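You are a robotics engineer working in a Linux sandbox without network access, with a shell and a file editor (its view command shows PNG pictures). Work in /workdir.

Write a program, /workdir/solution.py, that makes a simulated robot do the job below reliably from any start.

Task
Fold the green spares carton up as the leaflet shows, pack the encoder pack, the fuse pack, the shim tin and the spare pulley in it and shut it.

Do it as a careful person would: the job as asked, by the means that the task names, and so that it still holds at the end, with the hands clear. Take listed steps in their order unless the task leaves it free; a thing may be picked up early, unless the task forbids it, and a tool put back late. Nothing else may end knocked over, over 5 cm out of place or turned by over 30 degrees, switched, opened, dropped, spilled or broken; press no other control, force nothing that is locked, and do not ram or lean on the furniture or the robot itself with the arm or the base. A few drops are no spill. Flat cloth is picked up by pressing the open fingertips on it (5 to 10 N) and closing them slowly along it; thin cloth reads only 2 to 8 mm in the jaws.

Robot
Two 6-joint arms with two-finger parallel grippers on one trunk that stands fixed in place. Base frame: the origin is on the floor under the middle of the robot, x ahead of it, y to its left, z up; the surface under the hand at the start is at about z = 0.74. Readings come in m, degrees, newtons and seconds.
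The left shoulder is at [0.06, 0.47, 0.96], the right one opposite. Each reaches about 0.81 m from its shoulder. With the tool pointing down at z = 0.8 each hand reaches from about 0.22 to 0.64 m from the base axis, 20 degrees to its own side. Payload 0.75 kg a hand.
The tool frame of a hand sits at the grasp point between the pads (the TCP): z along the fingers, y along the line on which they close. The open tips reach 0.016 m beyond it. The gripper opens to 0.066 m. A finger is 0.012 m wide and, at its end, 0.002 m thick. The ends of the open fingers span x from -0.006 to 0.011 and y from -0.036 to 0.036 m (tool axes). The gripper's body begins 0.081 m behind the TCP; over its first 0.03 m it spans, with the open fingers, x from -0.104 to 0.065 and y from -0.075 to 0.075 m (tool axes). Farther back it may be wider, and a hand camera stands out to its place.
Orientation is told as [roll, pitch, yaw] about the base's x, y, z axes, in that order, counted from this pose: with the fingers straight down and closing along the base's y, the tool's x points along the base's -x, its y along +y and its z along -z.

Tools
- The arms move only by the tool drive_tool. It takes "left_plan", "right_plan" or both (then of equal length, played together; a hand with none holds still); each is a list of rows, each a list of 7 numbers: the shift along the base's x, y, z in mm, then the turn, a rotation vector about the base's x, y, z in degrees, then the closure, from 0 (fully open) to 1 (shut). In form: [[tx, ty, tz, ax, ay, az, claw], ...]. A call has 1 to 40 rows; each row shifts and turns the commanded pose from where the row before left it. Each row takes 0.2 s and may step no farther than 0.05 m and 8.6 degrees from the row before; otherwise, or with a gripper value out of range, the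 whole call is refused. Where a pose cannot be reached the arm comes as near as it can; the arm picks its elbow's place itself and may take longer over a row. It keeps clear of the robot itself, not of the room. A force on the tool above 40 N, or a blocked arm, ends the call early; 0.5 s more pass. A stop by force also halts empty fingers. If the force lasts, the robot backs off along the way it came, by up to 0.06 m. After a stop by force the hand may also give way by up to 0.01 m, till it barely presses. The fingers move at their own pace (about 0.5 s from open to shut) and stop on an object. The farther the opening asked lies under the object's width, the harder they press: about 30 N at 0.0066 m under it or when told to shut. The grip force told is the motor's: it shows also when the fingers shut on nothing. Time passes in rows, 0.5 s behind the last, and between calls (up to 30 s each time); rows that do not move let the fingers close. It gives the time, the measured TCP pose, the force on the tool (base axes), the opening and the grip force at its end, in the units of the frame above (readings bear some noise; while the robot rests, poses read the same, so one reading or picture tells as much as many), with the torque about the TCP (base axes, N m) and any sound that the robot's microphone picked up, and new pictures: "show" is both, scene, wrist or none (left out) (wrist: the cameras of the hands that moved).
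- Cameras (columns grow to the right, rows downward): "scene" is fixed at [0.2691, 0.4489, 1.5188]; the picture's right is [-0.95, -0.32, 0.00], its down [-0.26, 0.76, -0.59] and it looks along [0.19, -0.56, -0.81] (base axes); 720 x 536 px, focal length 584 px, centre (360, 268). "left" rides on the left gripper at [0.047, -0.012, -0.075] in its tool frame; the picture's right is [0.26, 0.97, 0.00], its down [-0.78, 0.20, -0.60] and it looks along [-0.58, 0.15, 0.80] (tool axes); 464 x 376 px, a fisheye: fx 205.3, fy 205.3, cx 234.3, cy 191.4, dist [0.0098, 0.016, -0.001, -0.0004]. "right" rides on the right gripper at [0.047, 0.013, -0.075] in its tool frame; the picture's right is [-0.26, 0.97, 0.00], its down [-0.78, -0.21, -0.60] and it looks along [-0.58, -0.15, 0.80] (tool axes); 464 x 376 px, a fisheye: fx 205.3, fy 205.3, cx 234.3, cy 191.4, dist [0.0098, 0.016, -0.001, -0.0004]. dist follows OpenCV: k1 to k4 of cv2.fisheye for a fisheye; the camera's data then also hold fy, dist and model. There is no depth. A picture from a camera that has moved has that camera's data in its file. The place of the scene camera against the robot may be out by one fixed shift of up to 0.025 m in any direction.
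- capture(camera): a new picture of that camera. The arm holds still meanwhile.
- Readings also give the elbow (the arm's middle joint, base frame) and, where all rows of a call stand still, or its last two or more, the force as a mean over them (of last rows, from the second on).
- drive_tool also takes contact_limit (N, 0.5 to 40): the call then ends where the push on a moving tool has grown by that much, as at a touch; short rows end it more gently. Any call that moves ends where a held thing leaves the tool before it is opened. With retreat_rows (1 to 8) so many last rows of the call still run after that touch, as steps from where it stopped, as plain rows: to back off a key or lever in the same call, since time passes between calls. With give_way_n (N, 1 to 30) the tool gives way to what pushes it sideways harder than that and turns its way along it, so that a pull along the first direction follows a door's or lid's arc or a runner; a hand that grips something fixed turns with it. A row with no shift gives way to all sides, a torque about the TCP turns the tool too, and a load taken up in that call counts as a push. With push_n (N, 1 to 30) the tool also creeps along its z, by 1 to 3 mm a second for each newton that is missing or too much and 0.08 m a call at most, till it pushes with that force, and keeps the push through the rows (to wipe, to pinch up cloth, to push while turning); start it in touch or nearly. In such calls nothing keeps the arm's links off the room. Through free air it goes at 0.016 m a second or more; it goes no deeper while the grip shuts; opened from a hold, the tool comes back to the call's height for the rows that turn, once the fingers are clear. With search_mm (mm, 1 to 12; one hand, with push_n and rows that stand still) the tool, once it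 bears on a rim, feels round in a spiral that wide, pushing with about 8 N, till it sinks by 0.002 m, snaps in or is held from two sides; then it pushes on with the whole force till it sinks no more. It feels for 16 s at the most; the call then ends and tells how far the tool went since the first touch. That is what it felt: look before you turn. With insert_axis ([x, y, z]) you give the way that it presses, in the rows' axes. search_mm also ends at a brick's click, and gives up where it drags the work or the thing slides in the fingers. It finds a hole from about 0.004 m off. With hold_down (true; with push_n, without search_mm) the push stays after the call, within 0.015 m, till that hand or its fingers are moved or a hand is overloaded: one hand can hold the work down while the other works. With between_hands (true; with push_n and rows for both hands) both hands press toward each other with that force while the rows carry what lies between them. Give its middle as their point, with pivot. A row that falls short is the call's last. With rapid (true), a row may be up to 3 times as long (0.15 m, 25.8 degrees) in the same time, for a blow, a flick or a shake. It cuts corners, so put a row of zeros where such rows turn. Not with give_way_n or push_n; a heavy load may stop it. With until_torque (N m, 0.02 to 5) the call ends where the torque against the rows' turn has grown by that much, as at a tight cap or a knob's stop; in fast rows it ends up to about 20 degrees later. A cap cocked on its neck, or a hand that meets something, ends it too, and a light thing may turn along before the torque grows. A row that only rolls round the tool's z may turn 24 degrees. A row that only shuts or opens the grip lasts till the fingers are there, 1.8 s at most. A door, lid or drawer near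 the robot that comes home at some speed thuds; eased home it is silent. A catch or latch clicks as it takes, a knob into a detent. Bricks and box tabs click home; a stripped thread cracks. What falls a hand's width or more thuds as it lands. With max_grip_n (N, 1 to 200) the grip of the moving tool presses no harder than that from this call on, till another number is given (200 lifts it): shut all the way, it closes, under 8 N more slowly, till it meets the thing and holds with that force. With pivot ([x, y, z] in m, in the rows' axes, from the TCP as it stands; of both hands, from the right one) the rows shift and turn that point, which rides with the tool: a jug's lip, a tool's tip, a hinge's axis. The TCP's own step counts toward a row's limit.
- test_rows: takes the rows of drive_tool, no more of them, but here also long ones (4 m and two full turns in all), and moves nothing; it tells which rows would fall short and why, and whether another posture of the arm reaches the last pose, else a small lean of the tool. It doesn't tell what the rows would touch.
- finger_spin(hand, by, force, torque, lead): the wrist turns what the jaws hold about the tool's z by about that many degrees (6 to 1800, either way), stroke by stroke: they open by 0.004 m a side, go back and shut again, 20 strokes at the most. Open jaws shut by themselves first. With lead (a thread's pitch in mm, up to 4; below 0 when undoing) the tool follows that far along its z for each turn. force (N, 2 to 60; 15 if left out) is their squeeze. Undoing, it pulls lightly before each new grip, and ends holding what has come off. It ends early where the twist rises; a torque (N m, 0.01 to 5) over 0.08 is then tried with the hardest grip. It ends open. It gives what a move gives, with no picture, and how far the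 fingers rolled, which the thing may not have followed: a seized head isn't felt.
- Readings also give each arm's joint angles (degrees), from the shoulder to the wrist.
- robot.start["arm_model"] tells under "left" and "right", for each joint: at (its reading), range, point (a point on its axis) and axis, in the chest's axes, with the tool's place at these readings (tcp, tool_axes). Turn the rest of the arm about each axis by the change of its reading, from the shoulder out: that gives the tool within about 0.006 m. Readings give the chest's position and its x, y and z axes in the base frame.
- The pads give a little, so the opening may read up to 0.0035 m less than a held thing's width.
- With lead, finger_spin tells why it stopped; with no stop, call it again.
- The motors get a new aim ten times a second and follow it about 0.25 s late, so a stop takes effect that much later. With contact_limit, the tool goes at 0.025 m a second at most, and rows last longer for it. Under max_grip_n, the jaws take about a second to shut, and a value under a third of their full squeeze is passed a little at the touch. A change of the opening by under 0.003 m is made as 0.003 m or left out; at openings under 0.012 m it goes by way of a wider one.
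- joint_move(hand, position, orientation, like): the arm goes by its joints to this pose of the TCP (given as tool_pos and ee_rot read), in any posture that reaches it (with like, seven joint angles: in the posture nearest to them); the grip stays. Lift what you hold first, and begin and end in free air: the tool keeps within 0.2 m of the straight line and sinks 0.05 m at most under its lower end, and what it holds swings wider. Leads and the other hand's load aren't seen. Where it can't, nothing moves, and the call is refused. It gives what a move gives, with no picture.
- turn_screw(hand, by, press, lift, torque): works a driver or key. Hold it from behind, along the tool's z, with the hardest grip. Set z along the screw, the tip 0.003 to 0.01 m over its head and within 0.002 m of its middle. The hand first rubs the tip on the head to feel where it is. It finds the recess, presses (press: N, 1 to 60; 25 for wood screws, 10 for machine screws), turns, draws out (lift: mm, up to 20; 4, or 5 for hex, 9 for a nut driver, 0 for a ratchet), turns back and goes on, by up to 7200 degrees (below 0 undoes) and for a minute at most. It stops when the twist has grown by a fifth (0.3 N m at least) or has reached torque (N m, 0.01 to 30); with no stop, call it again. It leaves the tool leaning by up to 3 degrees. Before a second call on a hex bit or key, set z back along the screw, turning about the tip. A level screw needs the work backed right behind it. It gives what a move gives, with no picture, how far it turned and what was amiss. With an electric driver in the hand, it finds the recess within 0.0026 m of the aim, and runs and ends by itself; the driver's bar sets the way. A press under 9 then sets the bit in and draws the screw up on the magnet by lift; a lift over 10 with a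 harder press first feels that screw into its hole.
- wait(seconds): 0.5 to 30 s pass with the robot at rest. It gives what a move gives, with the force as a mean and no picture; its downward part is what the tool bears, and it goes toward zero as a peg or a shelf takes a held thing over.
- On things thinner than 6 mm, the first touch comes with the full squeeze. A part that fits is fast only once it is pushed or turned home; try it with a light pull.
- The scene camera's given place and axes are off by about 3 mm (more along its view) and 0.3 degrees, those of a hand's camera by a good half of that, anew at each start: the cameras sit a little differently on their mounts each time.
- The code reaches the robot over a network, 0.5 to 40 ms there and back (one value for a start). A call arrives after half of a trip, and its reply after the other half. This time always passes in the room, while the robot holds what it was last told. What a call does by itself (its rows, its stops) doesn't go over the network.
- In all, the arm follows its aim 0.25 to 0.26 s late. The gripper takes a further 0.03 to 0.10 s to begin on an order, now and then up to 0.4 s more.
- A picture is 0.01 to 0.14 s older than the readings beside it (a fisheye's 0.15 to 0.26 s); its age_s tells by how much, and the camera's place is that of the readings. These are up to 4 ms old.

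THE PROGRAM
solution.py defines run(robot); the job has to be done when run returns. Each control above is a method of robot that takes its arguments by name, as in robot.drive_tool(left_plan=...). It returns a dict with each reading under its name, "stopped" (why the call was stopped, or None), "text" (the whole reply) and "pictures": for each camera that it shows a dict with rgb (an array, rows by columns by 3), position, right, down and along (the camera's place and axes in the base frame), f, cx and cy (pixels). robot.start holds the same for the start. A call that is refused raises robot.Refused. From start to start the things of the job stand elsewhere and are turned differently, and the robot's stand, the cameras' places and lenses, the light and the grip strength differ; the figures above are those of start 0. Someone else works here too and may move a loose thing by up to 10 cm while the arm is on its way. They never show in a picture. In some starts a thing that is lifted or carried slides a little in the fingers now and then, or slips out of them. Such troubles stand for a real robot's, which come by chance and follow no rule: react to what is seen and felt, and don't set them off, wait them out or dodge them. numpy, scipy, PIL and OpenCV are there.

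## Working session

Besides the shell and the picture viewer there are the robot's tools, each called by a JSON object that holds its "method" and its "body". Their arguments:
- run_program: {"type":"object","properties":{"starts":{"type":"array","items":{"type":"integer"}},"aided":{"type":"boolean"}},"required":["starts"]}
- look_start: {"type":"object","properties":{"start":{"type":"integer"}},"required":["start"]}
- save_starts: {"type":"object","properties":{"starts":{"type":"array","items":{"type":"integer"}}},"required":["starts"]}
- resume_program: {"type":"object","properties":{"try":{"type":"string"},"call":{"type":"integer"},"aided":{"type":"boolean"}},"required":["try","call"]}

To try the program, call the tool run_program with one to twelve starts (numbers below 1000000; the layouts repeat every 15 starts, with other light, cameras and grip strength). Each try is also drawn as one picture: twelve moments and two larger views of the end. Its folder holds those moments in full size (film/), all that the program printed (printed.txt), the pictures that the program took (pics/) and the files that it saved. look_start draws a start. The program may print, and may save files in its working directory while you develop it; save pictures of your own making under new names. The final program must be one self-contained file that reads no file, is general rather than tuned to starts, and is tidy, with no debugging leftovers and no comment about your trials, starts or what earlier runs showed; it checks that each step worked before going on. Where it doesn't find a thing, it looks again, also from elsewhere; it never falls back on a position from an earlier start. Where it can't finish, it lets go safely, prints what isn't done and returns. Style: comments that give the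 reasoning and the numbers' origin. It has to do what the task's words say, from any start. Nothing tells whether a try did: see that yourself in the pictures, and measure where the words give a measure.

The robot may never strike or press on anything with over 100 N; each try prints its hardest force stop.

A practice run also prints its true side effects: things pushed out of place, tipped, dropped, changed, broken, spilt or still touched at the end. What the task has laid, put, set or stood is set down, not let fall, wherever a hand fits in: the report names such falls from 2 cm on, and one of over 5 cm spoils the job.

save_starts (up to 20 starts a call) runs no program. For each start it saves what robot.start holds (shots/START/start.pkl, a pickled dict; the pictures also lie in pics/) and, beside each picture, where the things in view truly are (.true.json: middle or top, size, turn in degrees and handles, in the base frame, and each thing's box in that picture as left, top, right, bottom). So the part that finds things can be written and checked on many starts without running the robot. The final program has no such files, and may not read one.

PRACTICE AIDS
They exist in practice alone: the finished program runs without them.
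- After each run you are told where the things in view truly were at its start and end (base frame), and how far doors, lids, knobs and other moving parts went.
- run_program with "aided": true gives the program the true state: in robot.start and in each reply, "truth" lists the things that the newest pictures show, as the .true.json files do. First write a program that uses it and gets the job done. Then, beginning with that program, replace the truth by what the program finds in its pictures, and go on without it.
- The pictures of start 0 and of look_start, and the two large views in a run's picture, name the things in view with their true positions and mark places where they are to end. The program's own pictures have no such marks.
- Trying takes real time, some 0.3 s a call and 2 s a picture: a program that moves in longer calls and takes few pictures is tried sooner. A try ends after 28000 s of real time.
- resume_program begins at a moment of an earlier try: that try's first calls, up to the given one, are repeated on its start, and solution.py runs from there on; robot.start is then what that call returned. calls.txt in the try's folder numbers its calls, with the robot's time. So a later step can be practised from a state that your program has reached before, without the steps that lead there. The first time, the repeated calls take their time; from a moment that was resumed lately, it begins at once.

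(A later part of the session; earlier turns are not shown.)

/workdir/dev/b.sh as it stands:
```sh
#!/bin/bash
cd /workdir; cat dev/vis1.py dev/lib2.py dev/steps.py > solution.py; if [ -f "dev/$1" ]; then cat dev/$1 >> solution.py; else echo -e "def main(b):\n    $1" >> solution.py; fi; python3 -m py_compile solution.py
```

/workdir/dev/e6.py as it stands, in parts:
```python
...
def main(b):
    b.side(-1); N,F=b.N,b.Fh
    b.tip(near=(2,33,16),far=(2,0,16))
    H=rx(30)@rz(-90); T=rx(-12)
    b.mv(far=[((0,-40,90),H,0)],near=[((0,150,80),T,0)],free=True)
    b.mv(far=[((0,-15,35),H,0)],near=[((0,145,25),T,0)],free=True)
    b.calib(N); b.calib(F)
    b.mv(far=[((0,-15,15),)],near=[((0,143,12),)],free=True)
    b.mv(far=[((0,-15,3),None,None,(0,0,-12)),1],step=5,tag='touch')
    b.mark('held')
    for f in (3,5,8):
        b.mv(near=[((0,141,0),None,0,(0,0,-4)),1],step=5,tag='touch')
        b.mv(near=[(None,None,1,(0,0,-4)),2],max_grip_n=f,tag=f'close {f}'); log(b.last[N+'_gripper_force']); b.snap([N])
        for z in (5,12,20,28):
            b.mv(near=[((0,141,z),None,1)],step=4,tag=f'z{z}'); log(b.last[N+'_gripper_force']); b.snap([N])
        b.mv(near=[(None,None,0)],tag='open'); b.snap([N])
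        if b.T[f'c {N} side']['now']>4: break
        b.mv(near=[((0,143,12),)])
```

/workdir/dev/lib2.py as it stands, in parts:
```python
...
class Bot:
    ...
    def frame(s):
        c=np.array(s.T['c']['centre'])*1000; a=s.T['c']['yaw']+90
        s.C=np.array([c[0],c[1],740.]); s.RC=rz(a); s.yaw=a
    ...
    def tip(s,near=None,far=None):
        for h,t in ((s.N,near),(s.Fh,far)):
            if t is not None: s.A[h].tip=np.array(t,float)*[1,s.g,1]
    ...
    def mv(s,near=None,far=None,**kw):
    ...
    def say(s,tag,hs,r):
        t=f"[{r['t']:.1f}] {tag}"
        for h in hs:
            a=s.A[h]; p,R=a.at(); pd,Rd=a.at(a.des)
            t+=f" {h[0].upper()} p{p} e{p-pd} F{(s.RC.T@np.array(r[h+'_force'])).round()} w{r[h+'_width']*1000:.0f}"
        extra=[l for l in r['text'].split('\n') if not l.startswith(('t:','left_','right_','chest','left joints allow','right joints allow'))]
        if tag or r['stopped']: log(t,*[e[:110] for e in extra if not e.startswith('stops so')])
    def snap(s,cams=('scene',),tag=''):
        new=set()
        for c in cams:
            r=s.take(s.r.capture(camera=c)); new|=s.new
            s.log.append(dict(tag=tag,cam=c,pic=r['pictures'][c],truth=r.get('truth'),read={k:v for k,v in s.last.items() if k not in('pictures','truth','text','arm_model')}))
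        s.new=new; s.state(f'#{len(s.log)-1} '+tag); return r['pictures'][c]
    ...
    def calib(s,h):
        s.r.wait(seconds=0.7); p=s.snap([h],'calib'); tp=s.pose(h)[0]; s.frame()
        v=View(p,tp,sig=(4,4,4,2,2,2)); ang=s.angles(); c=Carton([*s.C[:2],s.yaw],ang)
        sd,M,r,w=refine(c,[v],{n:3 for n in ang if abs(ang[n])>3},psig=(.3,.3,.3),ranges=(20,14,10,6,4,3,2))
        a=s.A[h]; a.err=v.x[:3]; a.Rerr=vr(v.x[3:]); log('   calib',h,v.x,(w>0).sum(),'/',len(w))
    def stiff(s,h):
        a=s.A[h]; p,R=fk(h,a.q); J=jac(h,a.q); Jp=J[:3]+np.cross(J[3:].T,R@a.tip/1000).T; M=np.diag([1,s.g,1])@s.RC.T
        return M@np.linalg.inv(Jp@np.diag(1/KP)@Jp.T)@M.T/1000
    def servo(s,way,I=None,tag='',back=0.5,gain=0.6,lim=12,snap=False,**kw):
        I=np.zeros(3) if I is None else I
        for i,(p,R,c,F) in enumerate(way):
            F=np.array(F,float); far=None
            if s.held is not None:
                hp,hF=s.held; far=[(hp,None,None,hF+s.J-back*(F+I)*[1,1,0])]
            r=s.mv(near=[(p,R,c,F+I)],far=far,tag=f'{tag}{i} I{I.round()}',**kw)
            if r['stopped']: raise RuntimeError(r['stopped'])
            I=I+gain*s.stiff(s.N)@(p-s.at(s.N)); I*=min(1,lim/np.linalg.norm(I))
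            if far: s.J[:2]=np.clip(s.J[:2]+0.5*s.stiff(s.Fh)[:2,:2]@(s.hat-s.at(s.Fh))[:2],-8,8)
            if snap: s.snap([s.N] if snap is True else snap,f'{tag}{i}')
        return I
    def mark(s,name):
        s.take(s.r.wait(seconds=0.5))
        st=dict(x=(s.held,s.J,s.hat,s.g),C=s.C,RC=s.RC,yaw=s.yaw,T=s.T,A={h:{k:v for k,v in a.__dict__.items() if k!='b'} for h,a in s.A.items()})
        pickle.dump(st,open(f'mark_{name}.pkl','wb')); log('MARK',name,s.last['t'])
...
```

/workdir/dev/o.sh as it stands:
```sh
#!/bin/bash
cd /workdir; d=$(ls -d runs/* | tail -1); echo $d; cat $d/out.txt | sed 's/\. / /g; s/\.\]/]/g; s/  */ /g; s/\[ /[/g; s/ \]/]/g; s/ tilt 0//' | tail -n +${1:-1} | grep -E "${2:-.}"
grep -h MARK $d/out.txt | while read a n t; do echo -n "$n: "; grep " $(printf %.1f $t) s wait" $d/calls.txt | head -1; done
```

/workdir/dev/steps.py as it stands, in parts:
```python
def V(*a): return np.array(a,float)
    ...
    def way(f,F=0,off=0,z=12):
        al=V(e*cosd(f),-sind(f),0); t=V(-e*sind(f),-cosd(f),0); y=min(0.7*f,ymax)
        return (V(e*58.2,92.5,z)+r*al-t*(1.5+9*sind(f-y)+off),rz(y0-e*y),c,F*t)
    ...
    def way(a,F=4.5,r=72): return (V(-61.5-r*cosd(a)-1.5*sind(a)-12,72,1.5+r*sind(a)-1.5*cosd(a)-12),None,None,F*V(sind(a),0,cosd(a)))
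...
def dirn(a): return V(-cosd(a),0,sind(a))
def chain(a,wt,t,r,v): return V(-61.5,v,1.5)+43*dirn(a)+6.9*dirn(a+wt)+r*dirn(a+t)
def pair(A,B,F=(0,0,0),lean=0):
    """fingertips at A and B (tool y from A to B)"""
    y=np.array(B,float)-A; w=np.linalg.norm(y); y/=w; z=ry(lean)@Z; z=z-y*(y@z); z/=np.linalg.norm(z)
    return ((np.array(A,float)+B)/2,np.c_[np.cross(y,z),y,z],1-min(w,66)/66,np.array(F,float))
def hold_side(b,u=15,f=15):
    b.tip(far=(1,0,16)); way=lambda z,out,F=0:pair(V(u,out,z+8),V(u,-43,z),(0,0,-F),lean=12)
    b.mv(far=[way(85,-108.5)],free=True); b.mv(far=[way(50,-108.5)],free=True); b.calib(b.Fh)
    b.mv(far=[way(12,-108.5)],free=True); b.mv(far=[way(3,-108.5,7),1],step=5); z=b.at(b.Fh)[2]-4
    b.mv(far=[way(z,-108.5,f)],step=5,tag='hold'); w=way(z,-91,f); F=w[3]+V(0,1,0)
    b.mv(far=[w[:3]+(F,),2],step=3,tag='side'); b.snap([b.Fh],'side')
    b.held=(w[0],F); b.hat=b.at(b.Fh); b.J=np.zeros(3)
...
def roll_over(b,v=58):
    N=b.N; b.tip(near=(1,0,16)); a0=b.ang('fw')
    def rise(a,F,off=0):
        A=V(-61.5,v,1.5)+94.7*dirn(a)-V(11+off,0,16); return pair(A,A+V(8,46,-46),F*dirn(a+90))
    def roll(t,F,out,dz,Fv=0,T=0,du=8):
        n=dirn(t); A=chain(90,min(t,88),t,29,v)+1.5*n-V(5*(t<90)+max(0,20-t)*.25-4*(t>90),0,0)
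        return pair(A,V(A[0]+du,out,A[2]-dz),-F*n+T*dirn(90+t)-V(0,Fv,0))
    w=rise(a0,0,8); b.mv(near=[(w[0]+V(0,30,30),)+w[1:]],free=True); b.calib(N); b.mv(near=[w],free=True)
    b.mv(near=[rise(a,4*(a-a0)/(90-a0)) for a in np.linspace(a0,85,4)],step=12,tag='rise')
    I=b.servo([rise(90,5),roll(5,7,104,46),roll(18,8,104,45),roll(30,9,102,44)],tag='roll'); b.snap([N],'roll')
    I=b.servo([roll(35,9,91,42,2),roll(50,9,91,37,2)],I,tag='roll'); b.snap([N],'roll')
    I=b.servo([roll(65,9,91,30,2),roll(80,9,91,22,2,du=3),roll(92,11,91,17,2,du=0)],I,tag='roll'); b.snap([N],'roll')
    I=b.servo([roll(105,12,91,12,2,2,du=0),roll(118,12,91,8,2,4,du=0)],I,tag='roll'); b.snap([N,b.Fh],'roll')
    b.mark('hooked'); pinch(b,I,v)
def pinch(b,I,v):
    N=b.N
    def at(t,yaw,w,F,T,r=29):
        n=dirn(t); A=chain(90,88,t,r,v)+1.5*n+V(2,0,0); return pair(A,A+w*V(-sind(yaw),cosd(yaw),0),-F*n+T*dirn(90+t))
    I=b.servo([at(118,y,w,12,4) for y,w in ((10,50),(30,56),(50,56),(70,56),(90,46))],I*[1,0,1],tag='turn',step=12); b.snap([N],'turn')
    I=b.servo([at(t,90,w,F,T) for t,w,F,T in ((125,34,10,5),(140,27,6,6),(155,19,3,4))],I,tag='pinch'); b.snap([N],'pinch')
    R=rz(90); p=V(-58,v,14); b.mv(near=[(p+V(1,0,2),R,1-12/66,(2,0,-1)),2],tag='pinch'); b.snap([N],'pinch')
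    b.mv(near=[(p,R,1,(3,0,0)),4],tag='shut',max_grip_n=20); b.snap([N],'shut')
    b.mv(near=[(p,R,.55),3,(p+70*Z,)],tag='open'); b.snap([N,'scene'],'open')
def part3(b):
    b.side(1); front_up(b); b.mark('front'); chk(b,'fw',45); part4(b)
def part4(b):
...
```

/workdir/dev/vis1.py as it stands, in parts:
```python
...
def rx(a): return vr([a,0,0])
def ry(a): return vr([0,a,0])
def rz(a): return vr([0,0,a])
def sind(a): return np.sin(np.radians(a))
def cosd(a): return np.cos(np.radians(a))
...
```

{"method": "resume_program", "body": {"try": "028_start13", "call": 140, "aided": true}}

```text
start 13: the program ran to its end; ended at 273 s after 27 calls; force stops 0; side effects: kit box is still touched; kit box inner is still touched; kit box right side is still touched; kit box left side is still touched; picture: runs/033_start13/film.png
truly, at the start (base frame, m): green spares carton middle [0.401, -0.005, 0.741], turned -90.0 degrees; encoder pack middle [0.282, 0.165, 0.749], turned -58.0 degrees; green spares carton inside top [0.403, -0.005, 0.743], turned -90.0 degrees; fuse pack middle [0.343, -0.231, 0.749], turned -85.0 degrees; shim tin middle [0.512, -0.162, 0.749], turned 178.0 degrees; spare pulley middle [0.508, 0.212, 0.748], turned -80.0 degrees; green spares carton left front ear middle [0.315, 0.108, 0.741], turned to -0.0 degrees (shut 90.0, open 0.0); green spares carton left side middle [0.4, 0.109, 0.741], turned to 0.0 degrees (shut 90.0, open 0.0); green spares carton front wall middle [0.318, -0.005, 0.741], turned to -0.0 degrees (shut 90.0, open 0.0); green spares carton wall top middle [0.293, -0.005, 0.741], turned to -0.0 degrees (shut 90.0, open 0.0); green spares carton inner wall middle [0.269, -0.005, 0.741],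 turned to 0.0 degrees (shut 90.0, open 0.0); green spares carton left back ear middle [0.483, 0.109, 0.741], turned to 0.0 degrees (shut 90.0, open 0.0); green spares carton right front ear middle [0.316, -0.118, 0.741], turned to -0.0 degrees (shut 90.0, open 0.0); green spares carton right side middle [0.402, -0.118, 0.741], turned to 0.0 degrees (shut 90.0, open 0.0); yellow tray middle [0.405, 0.32, 0.752], turned -180.0 degrees; green spares carton back wall middle [0.484, -0.004, 0.741], turned to -0.0 degrees (shut 90.0, open 0.0)
truly, at the end (base frame, m): green spares carton middle [0.403, -0.018, 0.741], turned -88.0 degrees; encoder pack middle [0.282, 0.165, 0.749], turned -58.0 degrees; green spares carton inside top [0.404, -0.018, 0.743], turned -88.0 degrees; fuse pack middle [0.343, -0.231, 0.749], turned -85.0 degrees; shim tin middle [0.512, -0.162, 0.749], turned 178.0 degrees; spare pulley middle [0.508, 0.212, 0.748], turned -80.0 degrees; green spares carton right side middle [0.406, -0.109, 0.763], turned to 91.9 degrees (shut 90.0, open 0.0); green spares carton left front ear middle [0.342, 0.043, 0.762], turned to 89.6 degrees (shut 90.0, open 0.0); green spares carton left side middle [0.399, 0.073, 0.763], turned to 92.0 degrees (shut 90.0, open 0.0); green spares carton right back ear middle [0.489, -0.106, 0.763], turned to -1.0 degrees (shut 90.0, open 0.0); green spares carton inner wall middle [0.368, -0.02, 0.791], turned to 11.4 degrees (shut 90.0, open 0.0); green spares carton wall top middle [0.344, -0.02, 0.786], turned to 68.9 degrees (shut 90.0, open 0.0); green spares carton front wall middle [0.341, -0.021, 0.763], turned to 90.0 degrees (shut 90.0, open 0.0); green spares carton back wall middle [0.486, -0.015, 0.741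], turned to 0.0 degrees (shut 90.0, open 0.0); green spares carton left back ear middle [0.482, 0.076, 0.763], turned to -1.3 degrees (shut 90.0, open 0.0); green spares carton right lid wing middle [0.571, -0.114, 0.742], turned to 0.5 degrees (shut 90.0, open 0.0)
truly, parts that move: green spares carton left front ear turns from 90 (shut) to 0 (open) degrees: -0 at the start, -0 to 95.5 on the way, 89.6 at the end; green spares carton left side turns from 90 (shut) to 0 (open) degrees: 0 at the start, 0 to 92.1 on the way, 92 at the end; green spares carton front wall turns from 90 (shut) to 0 (open) degrees: -0 at the start, -0 to 91 on the way, 90 at the end; green spares carton wall top turns from 90 (shut) to 0 (open) degrees: -0 at the start, -0 to 68.9 on the way, 68.9 at the end; green spares carton inner wall turns from 90 (shut) to 0 (open) degrees: 0 at the start, 0 to 13.2 on the way, 11.4 at the end; green spares carton left back ear turns from 90 (shut) to 0 (open) degrees: 0 at the start, -1.4 to 0 on the way, -1.3 at the end; green spares carton right front ear turns from 90 (shut) to 0 (open) degrees: -0 at the start, -0 to 97.9 on the way, 89.6 at the end; green spares carton right side turns from 90 (shut) to 0 (open) degrees: 0 at the start, 0 to 92.1 on the way, 91.9 at the end
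```

```bash
cd /workdir; dev/o.sh | sed 's/\(L p.*\) R p.*/\1/' | cut -c1-190
```

```text
runs/033_start13
 >> #0 calib c [-0.1 -3 2] 1 lfe=81 ls=77 fw=52 wt=1 iw=1 rfe=81 rs=77 rbe=-1 rlw=0
 calib right [1.8 -5.7 0.6 -2.8 1 -1.4] 165 / 167
[256.9] hold R p[11.5 -77.3 7.2] e[-3.5 -1.5 -0.1] F[4 3 23] w65
[258.6] side R p[11 -72.3 7] e[-4 -5.3 -0.3] F[-11 -13 24] w48
 >> #1 side c [-0.1 -3 1] 0 lfe=81 ls=77 fw=51 wt=1 iw=1 rfe=88 rs=92 rbe=-1 rlw=0
MARK held 259.6
 >> #2 calib c [-0.1 -2 1] 0 lfe=81 ls=77 fw=51 wt=1 iw=1 rfe=88 rs=92 rbe=-1 rlw=0
 calib left [-3.8 -1 -2.4 0.7 0.1 -1.3] 212 / 249
[264.9] rise L p[-66.5 81.7 59.3] e[10.3 0.7 2.5] F[-7 4 5] w66
[265.7] roll0 I[0 0 0] L p[-56.5 82.9 59] e[12 1.9 1.8] F[-8 5 2] w66
[266.4] roll1 I[-3 2 2] L p[-55.1 83.3 59] e[9.5 2.3 1.6] F[-8 3 4] w66
[267.2] roll2 I[-5 4 3] L p[-47.3 83.5 57.3] e[6 2.5 0.7] F[-9 4 5] w66
[268.4] roll3 I[-6 4 3] L p[-41.8 82.5 53.5] e[4.1 2.5 -0.9] F[-6 5 7] w63
 >> #3 roll c [0 0 1] 0 lfe=94 ls=76 fw=91 wt=20 iw=13 lbe=-1 rfe=96 rs=92 rbe=-1
[269.4] roll0 I[-7 4 3] L p[-39.8 78.9 52.2] e[3.4 4.4 -1.6] F[-8 8 8] w55
[270.6] roll1 I[-7 2 3] L p[-37 76.6 47.5] e[-1 2.1 -2.7] F[-7 10 8] w50
 >> #4 roll c [0 0 1] 0 lfe=91 ls=89 fw=91 wt=39 iw=13 lbe=-1 rfe=92 rs=91 rbe=-1
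[272.0] roll0 I[-7 1 4] L p[-36.4 74.6 41.4] e[-5.8 0.1 -4.7] F[-0 6 2] w44
[273.3] roll1 I[-6 2 6] L p[-36.7 72.6 41] e[0 0 0] F[-0 1 2] w40
FAIL stopped in row 2 (left hand): the held thing left the tool; the commanded pose is now the measured one
held: 152 259.6 s wait
```

```bash
cd /workdir; python3 - <<'E'
s=open('dev/lib2.py').read()
s=s.replace("""            r=s.mv(near=[(p,R,c,F+I)],far=far,tag=f'{tag}{i} I{I.round()}',**kw)
            if r['stopped']: raise RuntimeError(r['stopped'])
            I=I+gain*s.stiff(s.N)@(p-s.at(s.N)); I*=min(1,lim/np.linalg.norm(I))""","""            for _ in range(3):
                r=s.mv(near=[(p,R,c,F+I)],far=far,tag=f'{tag}{i} I{I.round()}',**kw)
                if 'left the tool' not in (r['stopped'] or ''): break
            if r['stopped']: raise RuntimeError(r['stopped'])
            I=I+gain*(s.stiff(s.N)@((p-s.at(s.N))*mask))*mask; I*=min(1,lim/(np.linalg.norm(I)+1e-9))""")
s=s.replace("snap=False,**kw):\n        I=np","snap=False,mask=(1,1,1),**kw):\n        I=np")
s=s.replace("""w{r[h+'_width']*1000:.0f}\"""","""w{r[h+'_width']*1000:.0f}/{r[h+'_gripper_force']:.0f}\"""")
open('dev/lib2.py','w').write(s)
s=open('dev/steps.py').read()
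s=s.replace("w=way(z,-91,f)","w=way(z,-94,f)")
s=s.replace("roll(35,9,91,42,2),roll(50,9,91,37,2)],I,","roll(35,9,93,42,2),roll(50,9,93,37,2)],I,mask=(1,0,1),")
s=s.replace("roll(65,9,91,30,2),roll(80,9,91,22,2,du=3),roll(92,11,91,17,2,du=0)],I,","roll(65,9,93,30,2),roll(80,9,93,22,2,du=3),roll(92,11,93,17,2,du=0)],I,mask=(1,0,1),")
s=s.replace("roll(105,12,91,12,2,2,du=0),roll(118,12,91,8,2,4,du=0)],I,","roll(105,12,93,12,2,2,du=0),roll(118,12,93,8,2,4,du=0)],I,mask=(1,0,1),")
s=s.replace("A=V(-61.5,v,1.5)+94.7*dirn(a)-V(11+off,0,16)","A=V(-61.5,v,1.5)+94.7*dirn(a)-V(9+off,0,16)")
open('dev/steps.py','w').write(s)
E
dev/b.sh "b.load('033','held'); b.held=(b.held[0]+V(0,-2,0),b.held[1]); roll_over(b); b.mark('locked')"
```

```text
(no output)
```

{"method": "resume_program", "body": {"try": "033_start13", "call": 152, "aided": true}}

```text
start 13: the program ran to its end; ended at 292 s after 40 calls; force stops 0; side effects: kit box is still touched; kit box right side is still touched; picture: runs/034_start13/film.png
truly, at the start (base frame, m): green spares carton middle [0.401, -0.005, 0.741], turned -90.0 degrees; encoder pack middle [0.282, 0.165, 0.749], turned -58.0 degrees; green spares carton inside top [0.403, -0.005, 0.743], turned -90.0 degrees; fuse pack middle [0.343, -0.231, 0.749], turned -85.0 degrees; shim tin middle [0.512, -0.162, 0.749], turned 178.0 degrees; spare pulley middle [0.508, 0.212, 0.748], turned -80.0 degrees; green spares carton left front ear middle [0.315, 0.108, 0.741], turned to -0.0 degrees (shut 90.0, open 0.0); green spares carton left side middle [0.4, 0.109, 0.741], turned to 0.0 degrees (shut 90.0, open 0.0); green spares carton front wall middle [0.318, -0.005, 0.741], turned to -0.0 degrees (shut 90.0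, open 0.0); green spares carton wall top middle [0.293, -0.005, 0.741], turned to -0.0 degrees (shut 90.0, open 0.0); green spares carton inner wall middle [0.269, -0.005, 0.741], turned to 0.0 degrees (shut 90.0, open 0.0); green spares carton left back ear middle [0.483, 0.109, 0.741], turned to 0.0 degrees (shut 90.0, open 0.0); green spares carton right front ear middle [0.316, -0.118, 0.741], turned to -0.0 degrees (shut 90.0, open 0.0); green spares carton right side middle [0.402, -0.118, 0.741], turned to 0.0 degrees (shut 90.0, open 0.0); yellow tray middle [0.405, 0.32, 0.752], turned -180.0 degrees; green spares carton back wall middle [0.484, -0.004, 0.741], turned to -0.0 degrees (shut 90.0, open 0.0)
truly, at the end (base frame, m): green spares carton middle [0.403, -0.018, 0.741], turned -88.0 degrees; encoder pack middle [0.282, 0.165, 0.749], turned -58.0 degrees; green spares carton inside top [0.404, -0.018, 0.743], turned -88.0 degrees; fuse pack middle [0.343, -0.231, 0.749], turned -85.0 degrees; shim tin middle [0.512, -0.162, 0.749], turned 178.0 degrees; spare pulley middle [0.508, 0.212, 0.748], turned -80.0 degrees; green spares carton right side middle [0.405, -0.109, 0.763], turned to 91.5 degrees (shut 90.0, open 0.0); green spares carton left front ear middle [0.338, 0.049, 0.767], turned to 81.1 degrees (shut 90.0, open 0.0); green spares carton right back ear middle [0.488, -0.107, 0.763], turned to -1.0 degrees (shut 90.0, open 0.0); green spares carton right front ear middle [0.345, -0.083, 0.762], turned to 88.4 degrees (shut 90.0, open 0.0); green spares carton inner wall middle [0.333, -0.02, 0.796], turned to 30.0 degrees (shut 90.0, open 0.0); green spares carton wall top middle [0.316, -0.02, 0.779], turned to 57.4 degrees (shut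 90.0, open 0.0); green spares carton left side middle [0.4, 0.077, 0.763], turned to 80.2 degrees (shut 90.0, open 0.0); green spares carton back wall middle [0.486, -0.016, 0.742], turned to 0.0 degrees (shut 90.0, open 0.0); green spares carton front wall middle [0.328, -0.02, 0.759], turned to 52.4 degrees (shut 90.0, open 0.0); green spares carton right lid wing middle [0.569, -0.116, 0.742], turned to 0.5 degrees (shut 90.0, open 0.0)
truly, parts that move: green spares carton left front ear turns from 90 (shut) to 0 (open) degrees: -0 at the start, -0 to 94.2 on the way, 81.1 at the end; green spares carton left side turns from 90 (shut) to 0 (open) degrees: 0 at the start, 0 to 91.7 on the way, 80.2 at the end; green spares carton front wall turns from 90 (shut) to 0 (open) degrees: -0 at the start, -0 to 90.9 on the way, 52.4 at the end; green spares carton wall top turns from 90 (shut) to 0 (open) degrees: -0 at the start, -0 to 99.1 on the way, 57.4 at the end; green spares carton inner wall turns from 90 (shut) to 0 (open) degrees: 0 at the start, 0 to 58.6 on the way, 30 at the end; green spares carton left back ear turns from 90 (shut) to 0 (open) degrees: 0 at the start, -1.4 to 0 on the way, -1.3 at the end; green spares carton right front ear turns from 90 (shut) to 0 (open) degrees: -0 at the start, -0 to 95.6 on the way, 88.4 at the end; green spares carton right side turns from 90 (shut) to 0 (open) degrees: 0 at the start, 0 to 92.1 on the way, 91.5 at the end
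```

```bash
cd /workdir; dev/o.sh | sed 's/\(L p.*\) R p.*\( e.*\)/\1 R\2/' | cut -c1-210
```

```text
runs/034_start13
 >> #0 calib c [-0.1 -2 1] 0 lfe=81 ls=77 fw=51 wt=1 iw=1 rfe=88 rs=92 rbe=-1 rlw=0
 calib left [-4.6 -0.3 -2 0.7 0.2 -1.4] 220 / 263
[264.9] rise L p[-65.8 80.3 60.8] e[8.9 -0.7 3.9] F[-7 4 4] w66/0
[265.7] roll0 I[0 0 0] L p[-54.9 81.9 60.3] e[11.6 0.9 3.1] F[-7 3 3] w66/0 R e[-3.9 -1 -0.1] F[9 5 14] w48/0
[266.4] roll1 I[-3 2 1] L p[-54.1 82.4 59.8] e[10.5 1.4 2.4] F[-8 2 4] w66/0 R e[-3.9 -1.2 -0.1] F[9 8 14] w49/0
[267.2] roll2 I[-6 4 2] L p[-48 83.3 57.3] e[5.3 2.3 0.7] F[-8 3 5] w66/0 R e[-3.9 -1.5 -0.1] F[9 10 14] w49/0
[268.4] roll3 I[-7 4 2] L p[-41.9 82.9 53.4] e[3.9 2.9 -0.9] F[-7 4 8] w64/2 R e[-4.2 -1.8 0.2] F[9 11 13] w49/1
 >> #1 roll c [0 0 1] 0 lfe=94 ls=76 fw=91 wt=22 iw=13 lbe=-1 rfe=95 rs=91 rbe=-1
[269.4] roll0 I[-7 4 3] L p[-40.7 79 51.6] e[2.5 3.5 -2.1] F[-8 7 8] w55/2 R e[-4.2 -2 0.2] F[-1 -0 14] w49/0
[270.6] roll1 I[-9 4 6] L p[-40.2 75.9 48.9] e[-4.3 0.4 -1.3] F[-7 10 9] w49/2 R e[-3.8 -2.9 0.2] F[-5 -1 13] w49/0
 >> #2 roll c [-0 -1 1] 0 lfe=90 ls=90 fw=91 wt=36 iw=12 lbe=-1 rfe=91 rs=91 rbe=-1
[271.9] roll0 I[-8 4 5] L p[-39.1 74.4 42.3] e[-8.5 -1.1 -3.7] F[-6 7 6] w47/1 R e[-3.6 -3.6 0] F[-7 -4 16] w49/0
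[273.4] roll1 I[-6 4 5] L p[-40.1 75.1 37.1] e[-10.2 -0.4 -4.1] F[-2 5 3] w42/0 R e[-3.5 -3.8 0] F[-6 -3 16] w49/0
[274.4] roll2 I[-3 4 4] L p[-35.1 72.2 32.6] e[-13.5 -3.3 -4.1] F[-8 6 11] w40/3 R e[-3.4 -3.7 0] F[6 8 16] w49/1
 >> #3 roll c [0.9 -3 1] 0 lfe=90 ls=92 fw=91 wt=99 iw=10 lbe=-1 rfe=90 rs=91 rbe=-1
[275.3] roll0 I[2 4 2] L p[-24.6 79 24.6] e[-2.4 3.5 -8.1] F[-5 3 8] w37/2 R e[-3.4 -3.6 -0] F[8 9 16] w49/1
[276.3] roll1 I[-1 4 8] L p[-24.4 81.7 23.7] e[-0.1 6.2 -4.8] F[-4 7 7] w37/0 R e[-3.6 -3.9 0] F[-5 -2 16] w49/0
 >> #5 roll c [0.9 -3 1] 0 lfe=90 ls=92 fw=91 wt=99 iw=25 lbe=-1 rfe=90 rs=91 rbe=-1 rlw=0
MARK hooked 277.4
!! near turn0 I[-2 0 11] {'hands': 7}
[278.5] turn0 I[-2 0 11] L p[-31.6 83.7 30.3] e[-1 1 -2.1] F[-2 10 3] w51/0 R e[-3.6 -3.8 0] F[0 3 15] w49/0
!! near turn1 I[-2 -0 12] {'hands': 6}
[280.0] turn1 I[-2 -0 12] L p[-42.2 81.8 30] e[-1.9 -0.4 -2.5] F[11 -8 -1] w56/1 R e[-3.7 -3.8 0] F[-5 -1 15] w49/0
!! near turn2 I[-2 1 12] {'hands': 6}
[281.4] turn2 I[-2 1 12] L p[-51 75.8 32.5] e[-3.2 -0.2 0] F[-3 9 2] w56/0 R e[-3.6 -3.8 0] F[1 3 15] w49/0
!! near turn3 I[-1 -0 11] {'hands': 6}
[282.8] turn3 I[-1 -0 11] L p[-58.1 66.7 30.7] e[-5.5 -0.9 -1.8] F[-4 10 5] w56/0 R e[-3.6 -3.8 0] F[3 3 15] w49/0
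!! near turn4 I[0 -1 11] {'hands': 5}
[284.1] turn4 I[0 -1 11] L p[-56.4 55.4 30.8] e[-7.1 -2.6 -1.7] F[-6 11 4] w46/0 R e[-3.6 -3.6 -0] F[8 9 15] w49/0
 >> #6 turn c [0.9 -3 1] 0 lfe=90 ls=91 fw=89 wt=97 iw=21 lbe=-1 rs=91 rbe=-1 rlw=0
!! near pinch0 I[1 -1 11] {'hands': 6}
[284.9] pinch0 I[1 -1 11] L p[-52.9 54.6 30.5] e[-7.9 -3.4 1.1] F[-9 14 7] w34/2 R e[-3.8 -3.6 -0.1] F[-3 -3 16] w49/0
!! near pinch1 I[3 -2 10] {'hands': 4}
[285.7] pinch1 I[3 -2 10] L p[-53 53.3 29.4] e[-6.7 -4.7 5.9] F[-6 4 14] w30/7 R e[-3.5 -3.9 -0.2] F[-2 -6 15] w49/0
!! near pinch2 I[5 -4 5] {'hands': 4}
[286.4] pinch2 I[5 -4 5] L p[-56 51.4 26.9] e[-7.5 -6.6 7.8] F[-9 7 16] w20/12 R e[-3 -4.7 0.1] F[-1 -7 14] w48/0
 >> #7 pinch c [1.9 -4.1 1] -1 lfe=90 ls=91 fw=91 wt=99 iw=47 lbe=-1 rs=92 rbe=-1 rlw=0
!! near pinch {'hands': 4}
[287.6] pinch L p[-57.8 51.4 26.6] e[-0.8 -6.6 10.6] F[-1 -3 8] w16/31
 >> #8 pinch c [1.9 -4.1 1] -1 lfe=90 ls=91 fw=90 wt=98 iw=59 lbe=-1 rs=92 rbe=-1 rlw=0
!! near shut {'hands': 4}
[289.2] shut L p[-57.7 51.4 26.5] e[0.3 -6.6 12.5] F[-6 4 16] w16/20
 >> #9 shut c [1.9 -4.1 1] -1 lfe=90 ls=91 fw=89 wt=98 iw=58 lbe=-1 rs=92 rbe=-1 rlw=0
!! near open {'hands': 4}
[291.2] open L p[-58.7 59.6 77.1] e[-0.7 1.6 -6.9] F[1 0 -5] w30/0
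 >> #11 open c [0.9 -3 1] 0 lfe=81 ls=80 fw=52 wt=57 iw=30 lbe=-1 rs=92 rbe=-1 rlw=0
MARK locked 292.3
hooked: 174 277.4 s wait
locked: 192 292.3 s wait
```

```bash
cd /workdir; python3 - <<'E'
s=open('dev/lib2.py').read()
s=s.replace("I*=min(1,lim/(np.linalg.norm(I)+1e-9))","I=np.clip(I,-lim,lim)")
s=s.replace("gain=0.6,lim=12","gain=0.6,lim=9")
open('dev/lib2.py','w').write(s)
s=open('dev/steps.py').read()
i=s.index('def pinch'); j=s.index('def part3')
new='''def pinch(b,I,v):
    N=b.N
    def at(t,yaw,w,F,T,r=35):
        n=dirn(t); A=chain(90,95,t,r,v)+1.5*n; return pair(A,A+w*V(-sind(yaw),cosd(yaw),0),-F*n+T*dirn(90+t))
    I=b.servo([at(120,y,w,6,3) for y,w in ((10,50),(30,56),(50,58),(70,58),(90,48))],I*[1,0,1],tag='turn',step=12); b.snap([N],'turn')
    I=b.servo([at(t,90,w,F,T) for t,w,F,T in ((130,39,7,4),(140,34,5,5),(150,29,3,5))],I,tag='pinch'); b.snap([N],'pinch')
    R=ry(3)@rz(90); p=V(-58,v,8); I=b.servo([(p+V(6,0,1),R,1-24/66,(3,0,-3)),(p+V(3,0,0),R,1-16/66,(3,0,-2))],I,tag='pinch'); b.snap([N],'pinch')
    b.mv(near=[(p,R,1,(5,0,0)),4],tag='shut',max_grip_n=20); b.snap([N],'shut')
    b.mv(near=[(p,R,1,(5,0,0)),4],tag='shut',max_grip_n=200); b.snap([N],'shut')
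    b.mv(near=[(p,R,.55),3,(p+70*Z,)],tag='open'); b.snap([N,'scene'],'open')
'''
s=s[:i]+new+s[j:]
open('dev/steps.py','w').write(s)
E
dev/b.sh "b.load('034','hooked'); b.frame(); pinch(b,V(0,0,3),58); b.mark('locked')"
```

```text
(no output)
```

{"method": "resume_program", "body": {"try": "034_start13", "call": 174, "aided": true}}

```text
start 13: the program ran to its end; ended at 301 s after 24 calls; force stops 0; side effects: kit box is still touched; kit box right side is still touched; picture: runs/035_start13/film.png
truly, at the start (base frame, m): green spares carton middle [0.401, -0.005, 0.741], turned -90.0 degrees; encoder pack middle [0.282, 0.165, 0.749], turned -58.0 degrees; green spares carton inside top [0.403, -0.005, 0.743], turned -90.0 degrees; fuse pack middle [0.343, -0.231, 0.749], turned -85.0 degrees; shim tin middle [0.512, -0.162, 0.749], turned 178.0 degrees; spare pulley middle [0.508, 0.212, 0.748], turned -80.0 degrees; green spares carton left front ear middle [0.315, 0.108, 0.741], turned to -0.0 degrees (shut 90.0, open 0.0); green spares carton left side middle [0.4, 0.109, 0.741], turned to 0.0 degrees (shut 90.0, open 0.0); green spares carton front wall middle [0.318, -0.005, 0.741], turned to -0.0 degrees (shut 90.0, open 0.0); green spares carton wall top middle [0.293, -0.005, 0.741], turned to -0.0 degrees (shut 90.0, open 0.0); green spares carton inner wall middle [0.269, -0.005, 0.741], turned to 0.0 degrees (shut 90.0, open 0.0); green spares carton left back ear middle [0.483, 0.109, 0.741], turned to 0.0 degrees (shut 90.0, open 0.0); green spares carton right front ear middle [0.316, -0.118, 0.741], turned to -0.0 degrees (shut 90.0, open 0.0); green spares carton right side middle [0.402, -0.118, 0.741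], turned to 0.0 degrees (shut 90.0, open 0.0); yellow tray middle [0.405, 0.32, 0.752], turned -180.0 degrees; green spares carton back wall middle [0.484, -0.004, 0.741], turned to -0.0 degrees (shut 90.0, open 0.0)
truly, at the end (base frame, m): green spares carton middle [0.405, -0.021, 0.741], turned -88.0 degrees; encoder pack middle [0.282, 0.165, 0.749], turned -58.0 degrees; green spares carton inside top [0.407, -0.021, 0.743], turned -88.0 degrees; fuse pack middle [0.343, -0.231, 0.749], turned -85.0 degrees; shim tin middle [0.512, -0.162, 0.749], turned 178.0 degrees; spare pulley middle [0.508, 0.212, 0.748], turned -80.0 degrees; green spares carton right side middle [0.408, -0.112, 0.763], turned to 92.1 degrees (shut 90.0, open 0.0); green spares carton left front ear middle [0.341, 0.046, 0.767], turned to 81.1 degrees (shut 90.0, open 0.0); green spares carton right back ear middle [0.491, -0.11, 0.763], turned to -1.0 degrees (shut 90.0, open 0.0); green spares carton inner wall middle [0.337, -0.023, 0.794], turned to 36.0 degrees (shut 90.0, open 0.0); green spares carton right front ear middle [0.349, -0.087, 0.762], turned to 88.5 degrees (shut 90.0, open 0.0); green spares carton wall top middle [0.319, -0.024, 0.779], turned to 57.2 degrees (shut 90.0, open 0.0); green spares carton left side middle [0.402, 0.074, 0.763], turned to 80.2 degrees (shut 90.0, open 0.0); green spares carton front wall middle [0.331, -0.023, 0.759], turned to 52.4 degrees (shut 90.0, open 0.0); green spares carton back wall middle [0.489, -0.018, 0.742], turned to 0.0 degrees (shut 90.0, open 0.0); green spares carton right lid wing middle [0.572, -0.119, 0.742], turned to 0.5 degrees (shut 90.0, open 0.0)
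truly, parts that move: green spares carton left front ear turns from 90 (shut) to 0 (open) degrees: -0 at the start, -0 to 94.2 on the way, 81.1 at the end; green spares carton left side turns from 90 (shut) to 0 (open) degrees: 0 at the start, 0 to 91.7 on the way, 80.2 at the end; green spares carton front wall turns from 90 (shut) to 0 (open) degrees: -0 at the start, -0 to 90.9 on the way, 52.4 at the end; green spares carton wall top turns from 90 (shut) to 0 (open) degrees: -0 at the start, -0 to 99.1 on the way, 57.2 at the end; green spares carton inner wall turns from 90 (shut) to 0 (open) degrees: 0 at the start, 0 to 70 on the way, 36 at the end; green spares carton left back ear turns from 90 (shut) to 0 (open) degrees: 0 at the start, -1.4 to 0 on the way, -1.3 at the end; green spares carton right front ear turns from 90 (shut) to 0 (open) degrees: -0 at the start, -0 to 95.6 on the way, 88.5 at the end; green spares carton right side turns from 90 (shut) to 0 (open) degrees: 0 at the start, 0 to 92.1 on the way, 92.1 at the end
```

```bash
cd /workdir; dev/o.sh | grep -v '!! near' | sed 's/ R p.*//' | cut -c1-210
```

```text
runs/035_start13
[278.5] turn0 I[0 0 3] L p[-27.2 85 24.7] e[0.7 2.4 -3] F[-5 9 5] w50/0
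[279.9] turn1 I[-0 0 5] L p[-35.6 84.2 23.8] e[2 2 -3.9] F[8 -10 -1] w56/0
[281.3] turn2 I[-2 1 8] L p[-45 80.1 24.3] e[0.8 3.5 -3.4] F[3 -2 -3] w59/1
[282.6] turn3 I[-2 1 9] L p[-50.8 69.5 28.3] e[-0 1.6 0.6] F[-5 11 3] w59/0
[284.0] turn4 I[-1 -0 8] L p[-50.1 56.3 28.2] e[-2.5 -1.7 0.5] F[-5 10 4] w48/0
 >> #0 turn c [-1 0 1] 0 lfe=90 ls=90 fw=88 wt=97 iw=20 lbe=-1 rfe=90 rs=91 rbe=-1
[284.8] pinch0 I[-1 -0 7] L p[-51.1 54.9 24.4] e[-4.8 -3.1 1.8] F[-4 9 8] w39/1
[286.3] pinch1 I[0 -1 6] L p[-53.2 53.8 19.5] e[0 0 0] F[5 -7 2] w34/2
[287.6] pinch1 I[0 -1 6] L p[-51.7 52.6 18.9] e[-3.7 -5.4 0.9] F[5 -7 1] w34/3
[288.9] pinch2 I[0 1 7] L p[-53.2 52 17.5] e[0 0 0] F[4 -8 3] w28/4
[290.3] pinch2 I[0 1 7] L p[-52.7 51.7 17.2] e[-2.4 -6.3 2.9] F[-2 -2 -0] w28/4
 >> #1 pinch c [2 -1.1 1] 0 lfe=90 ls=90 fw=89 wt=98 iw=47 lbe=-1 rfe=90 rs=92 rbe=-1
[291.3] pinch0 I[-0 3 7] L p[-55.1 51.5 16.5] e[0 0 0] F[5 -7 2] w22/4
[293.2] pinch0 I[-0 3 7] L p[-51.7 52.3 15.9] e[0.3 -5.7 6.9] F[-12 9 4] w24/6
[294.5] pinch1 I[-0 4 4] L p[-52.6 52.3 16] e[2.4 -5.7 8] F[1 -12 4] w20/29
 >> #2 pinch c [3.9 -2.1 1] -1 lfe=90 ls=90 fw=89 wt=95 iw=63 lbe=-1 rfe=90 rs=92 rbe=-1
[296.1] shut L p[-52.7 52.2 16] e[5.3 -5.8 8] F[-2 -5 2] w20/20
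 >> #3 shut c [3.9 -2.1 1] -1 lfe=90 ls=90 fw=89 wt=94 iw=64 lbe=-1 rfe=90 rs=92 rbe=-1
[297.7] shut L p[-52.9 52.2 16] e[5.1 -5.8 8] F[0 -7 5] w19/29
 >> #4 shut c [3.9 -2.1 1] -1 lfe=90 ls=89 fw=90 wt=90 iw=70 lbe=-1 rfe=90 rs=92 rbe=-1
[299.7] open L p[-58.2 54.5 74.9] e[-0.2 -3.5 -3.1] F[-1 -0 -6] w29/0
 >> #6 open c [1.9 -3.1 1] 0 lfe=81 ls=80 fw=52 wt=57 iw=36 rfe=88 rs=92 rbe=-1 rlw=0
MARK locked 300.8
locked: 198 300.8 s wait
```

```bash
cd /workdir
python3 - <<'E'
s=open('dev/steps.py').read()
i=s.index('def pinch'); j=s.index('def part3')
new='''def pinch(b,I,v):
    N=b.N
    def at(t,yaw,w,F,T,r=35):
        n=dirn(t); A=chain(90,95,t,r,v)+1.5*n; return pair(A,A+w*V(-sind(yaw),cosd(yaw),0),-F*n+T*dirn(90+t))
    I=b.servo([at(120,y,w,6,3) for y,w in ((10,50),(30,56),(50,58),(70,58),(90,48))],I*[1,0,1],tag='turn',step=12); b.snap([N],'turn')
    def down(z,w,F): return (V(-63+w/2,v,z),rz(90),1-w/66,V(4,0,-F))
    I=b.servo([down(*k) for k in ((26,40,7),(20,38,8),(14,38,8),(9,38,6),(5,38,3),(5,38,2))],I*[0,0,1],mask=(0,0,1),tag='down'); b.snap([N],'down'); b.mark('down'); shut(b,I,v)
def shut(b,I,v):
    N=b.N; R=rz(90); p=V(-57,v,5)
    b.mv(near=[(p,R,1,V(3,0,0)+I),4],tag='shut',max_grip_n=20); b.snap([N],'shut')
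    b.mv(near=[(p,R,1,V(3,0,0)+I),4],tag='shut',max_grip_n=200); b.snap([N],'shut')
    b.r.wait(seconds=8); b.snap([N],'dwell')
    for a in (-8,0,-8,0):
        b.mv(near=[(p,ry(a)@R,1,V(3,0,0)+I),2],tag='rock'); b.snap([N],'rock')
    b.mv(near=[(p,R,.55),3,(p+80*Z,)],tag='open'); b.snap([N,'scene'],'open')
'''
s=s[:i]+new+s[j:]
open('dev/steps.py','w').write(s)
s=open('dev/lib2.py').read()
s=s.replace("*[e[:110] for e in extra if not e.startswith('stops so')]","*[e[:90] for e in extra if not e.startswith('stops so')]")
open('dev/lib2.py','w').write(s)
E
dev/b.sh "b.load('034','hooked'); b.frame(); pinch(b,V(0,0,3),58); b.mark('locked')"
```

```text
(no output)
```

{"method": "resume_program", "body": {"try": "034_start13", "call": 174, "aided": true}}

```text
start 13: the program ran to its end; ended at 316 s after 33 calls; force stops 0; side effects: kit box is still touched; kit box right side is still touched; picture: runs/036_start13/film.png
truly, at the start (base frame, m): green spares carton middle [0.401, -0.005, 0.741], turned -90.0 degrees; encoder pack middle [0.282, 0.165, 0.749], turned -58.0 degrees; green spares carton inside top [0.403, -0.005, 0.743], turned -90.0 degrees; fuse pack middle [0.343, -0.231, 0.749], turned -85.0 degrees; shim tin middle [0.512, -0.162, 0.749], turned 178.0 degrees; spare pulley middle [0.508, 0.212, 0.748], turned -80.0 degrees; green spares carton left front ear middle [0.315, 0.108, 0.741], turned to -0.0 degrees (shut 90.0, open 0.0); green spares carton left side middle [0.4, 0.109, 0.741], turned to 0.0 degrees (shut 90.0, open 0.0); green spares carton front wall middle [0.318, -0.005, 0.741], turned to -0.0 degrees (shut 90.0, open 0.0); green spares carton wall top middle [0.293, -0.005, 0.741], turned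 to -0.0 degrees (shut 90.0, open 0.0); green spares carton inner wall middle [0.269, -0.005, 0.741], turned to 0.0 degrees (shut 90.0, open 0.0); green spares carton left back ear middle [0.483, 0.109, 0.741], turned to 0.0 degrees (shut 90.0, open 0.0); green spares carton right front ear middle [0.316, -0.118, 0.741], turned to -0.0 degrees (shut 90.0, open 0.0); green spares carton right side middle [0.402, -0.118, 0.741], turned to 0.0 degrees (shut 90.0, open 0.0); yellow tray middle [0.405, 0.32, 0.752], turned -180.0 degrees; green spares carton back wall middle [0.484, -0.004, 0.741], turned to -0.0 degrees (shut 90.0, open 0.0)
truly, at the end (base frame, m): green spares carton middle [0.411, -0.021, 0.741], turned -91.0 degrees; encoder pack middle [0.282, 0.165, 0.749], turned -58.0 degrees; green spares carton inside top [0.413, -0.021, 0.743], turned -91.0 degrees; fuse pack middle [0.343, -0.231, 0.749], turned -85.0 degrees; shim tin middle [0.512, -0.162, 0.749], turned 178.0 degrees; spare pulley middle [0.508, 0.212, 0.748], turned -80.0 degrees; green spares carton right side middle [0.41, -0.112, 0.763], turned to 92.1 degrees (shut 90.0, open 0.0); green spares carton right back ear middle [0.493, -0.113, 0.763], turned to -1.0 degrees (shut 90.0, open 0.0); green spares carton left front ear middle [0.351, 0.046, 0.765], turned to 84.6 degrees (shut 90.0, open 0.0); green spares carton right front ear middle [0.352, -0.084, 0.762], turned to 89.5 degrees (shut 90.0, open 0.0); green spares carton inner wall middle [0.347, -0.02, 0.786], turned to 62.6 degrees (shut 90.0, open 0.0); green spares carton wall top middle [0.325, -0.02, 0.78], turned to 54.4 degrees (shut 90.0, open 0.0); green spares carton back wall middle [0.494, -0.022, 0.742],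 turned to 0.0 degrees (shut 90.0, open 0.0); green spares carton front wall middle [0.337, -0.02, 0.759], turned to 53.6 degrees (shut 90.0, open 0.0); green spares carton left side middle [0.412, 0.072, 0.763], turned to 86.3 degrees (shut 90.0, open 0.0); green spares carton right lid wing middle [0.574, -0.126, 0.742], turned to 0.5 degrees (shut 90.0, open 0.0)
truly, parts that move: green spares carton left front ear turns from 90 (shut) to 0 (open) degrees: -0 at the start, -0 to 84.6 on the way, 84.6 at the end; green spares carton left side turns from 90 (shut) to 0 (open) degrees: 0 at the start, 0 to 91.6 on the way, 86.3 at the end; green spares carton front wall turns from 90 (shut) to 0 (open) degrees: -0 at the start, -0 to 90.6 on the way, 53.6 at the end; green spares carton wall top turns from 90 (shut) to 0 (open) degrees: -0 at the start, -0 to 99.1 on the way, 54.4 at the end; green spares carton inner wall turns from 90 (shut) to 0 (open) degrees: 0 at the start, 0 to 110.6 on the way, 62.6 at the end; green spares carton left back ear turns from 90 (shut) to 0 (open) degrees: 0 at the start, -1.4 to 0 on the way, -1.3 at the end; green spares carton right front ear turns from 90 (shut) to 0 (open) degrees: -0 at the start, -0 to 89.5 on the way, 89.5 at the end; green spares carton right side turns from 90 (shut) to 0 (open) degrees: 0 at the start, 0 to 92.1 on the way, 92.1 at the end
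```

```bash
cd /workdir; dev/o.sh | grep -v '!! near' | sed 's/ R p.*w[0-9]*\/[0-9]*//' | cut -c1-210 | tail -n +6
```

```text
[284.0] turn4 I[-1 -0 8] L p[-50.2 56.7 27.8] e[-2.6 -1.3 0.1] F[-5 12 4] w48/0
 >> #0 turn c [-1 -1 1] 0 ls=90 fw=88 wt=97 iw=20 lbe=-1 rs=91 rbe=-1 rlw=0
[285.0] down0 I[-0 -0 7] L p[-47.1 56 27.5] e[-4.1 -2 1.5] F[-9 5 7] w41/4
[286.3] down1 I[0 -0 6] L p[-46.8 55 23.3] e[-2.8 -3 3.3] F[-4 -2 12] w39/3
[287.6] down2 I[0 -0 4] L p[-47.4 56.5 12.7] e[-3.4 -1.5 -1.3] F[-2 -6 8] w39/5
[289.2] down3 I[0 0 5] L p[-46.3 58.9 5.7] e[0 0 0] F[1 -3 0] w38/2 stopped in row 1 (left hand): the held thing left the tool; the commanded pose is now the 
[290.7] down3 I[0 0 5] L p[-37.7 61.1 4.8] e[6.3 3.1 -4.2] F[2 -7 -5] w38/3
[292.2] down4 I[0 0 8] L p[-35.7 60 3.7] e[8.3 2 -1.3] F[-1 -2 -1] w38/3
[292.9] down5 I[0 0 9] L p[-35.8 60 3.8] e[8.2 2 -1.2] F[-8 8 -3] w38/3
 >> #1 down c [9.9 -2.3 1] -4 ls=90 fw=88 wt=95 iw=44 lbe=-1 rs=92 rbe=-1 rlw=0
MARK down 294.0
[295.6] shut L p[-44.4 57.7 6.8] e[12.6 -0.3 1.8] F[2 -5 -6] w24/19
 >> #2 shut c [8.9 -2.3 2] -3 ls=90 fw=88 wt=96 iw=62 lbe=-1 rs=92 rbe=-1 rlw=0
[297.9] shut L p[-51.2 57.5 7] e[5.8 -0.5 2] F[3 -7 -2] w8/34
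 >> #3 shut c [8.9 -3.3 1] -3 ls=88 fw=90 wt=70 iw=110 lbe=-1 rs=92 rbe=-1 rlw=0
 >> #4 dwell c [8.9 -3.3 2] -3 ls=88 fw=90 wt=70 iw=110 lbe=-1 rs=92 rbe=-1 rlw=0
[307.9] rock L p[-50.5 57.6 7.2] e[6.5 -0.4 2.2] F[1 -5 -4] w11/33
 >> #5 rock c [8.9 -3.3 1] -3 ls=88 fw=90 wt=68 iw=110 lbe=-1 rs=92 rbe=-1 rlw=0
[309.4] rock L p[-52.7 56.8 8.2] e[4.3 -1.2 3.2] F[-10 13 -4] w8/32
 >> #6 rock c [7.9 -3.3 1] -3 ls=88 fw=90 wt=70 iw=110 lbe=-1 rs=92 rbe=-1 rlw=0
[310.8] rock L p[-51.2 57.1 8] e[5.8 -0.9 3] F[1 -3 -3] w11/33
 >> #7 rock c [7.9 -3.3 1] -3 ls=88 fw=90 wt=68 iw=111 lbe=-1 rs=92 rbe=-1 rlw=0
[312.1] rock L p[-52.8 56.3 9.2] e[4.2 -1.7 4.2] F[-12 16 -4] w8/33
 >> #8 rock c [7.9 -3.3 1] -3 ls=88 fw=90 wt=70 iw=110 lbe=-1 rs=92 rbe=-1 rlw=0
[314.6] open L p[-54.5 55.7 81.6] e[2.5 -2.3 -3.4] F[0 -0 -5] w29/0
 >> #10 open c [7.9 -3.3 1] -3 lfe=85 ls=86 fw=54 wt=54 iw=63 lbe=-1 rs=92 rbe=-1 rlw=0
MARK locked 315.6
down: 189 294.0 s wait
locked: 207 315.6 s wait
```

```bash
cd /workdir; python3 - <<'E'
s=open('dev/steps.py').read()
i=s.index('def shut'); j=s.index('def part3')
new='''def shut(b,I,v):
    N=b.N; R=rz(90); p=b.at(N); p=V(p[0]-14,v,5)
    b.mv(near=[(p,R,1,V(0,0,0)+I),4],tag='shut',max_grip_n=200); b.snap([N],'shut')
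    p=b.at(b.Fh); b.held=None; b.mv(far=[(p+V(0,-8,0),None,0),(p+V(0,-8,9),)],step=3); b.mv(far=[(p+V(0,-12,85),)]); b.snap([N],'loose'); b.frame()
    b.tip(far=(2,0,16)); Q=rx(20); b.mv(far=[((-56,-60,75),Q,1)],free=True); b.calib(b.Fh); b.mv(far=[((-56,-60,55),Q,1)],free=True,tag='above')
    for F in (5,12,20,28):
        b.mv(far=[((-56,-60,46),Q,1,(0,0,-F)),1],tag='press'); b.snap([N],'press')
    b.mv(near=[(None,R,.7),3],tag='open'); b.snap([N],'open')
    b.mv(far=[((-56,-60,46),),((-56,-80,100),)],tag='off')
    b.mv(near=[(b.at(N)+80*Z,)],tag='open'); b.snap([N,'scene'],'open')
'''
s=s[:i]+new+s[j:]
open('dev/steps.py','w').write(s)
E
dev/b.sh "b.load('036','down'); shut(b,V(0,0,3),58); b.mark('locked')"
```

```text
(no output)
```

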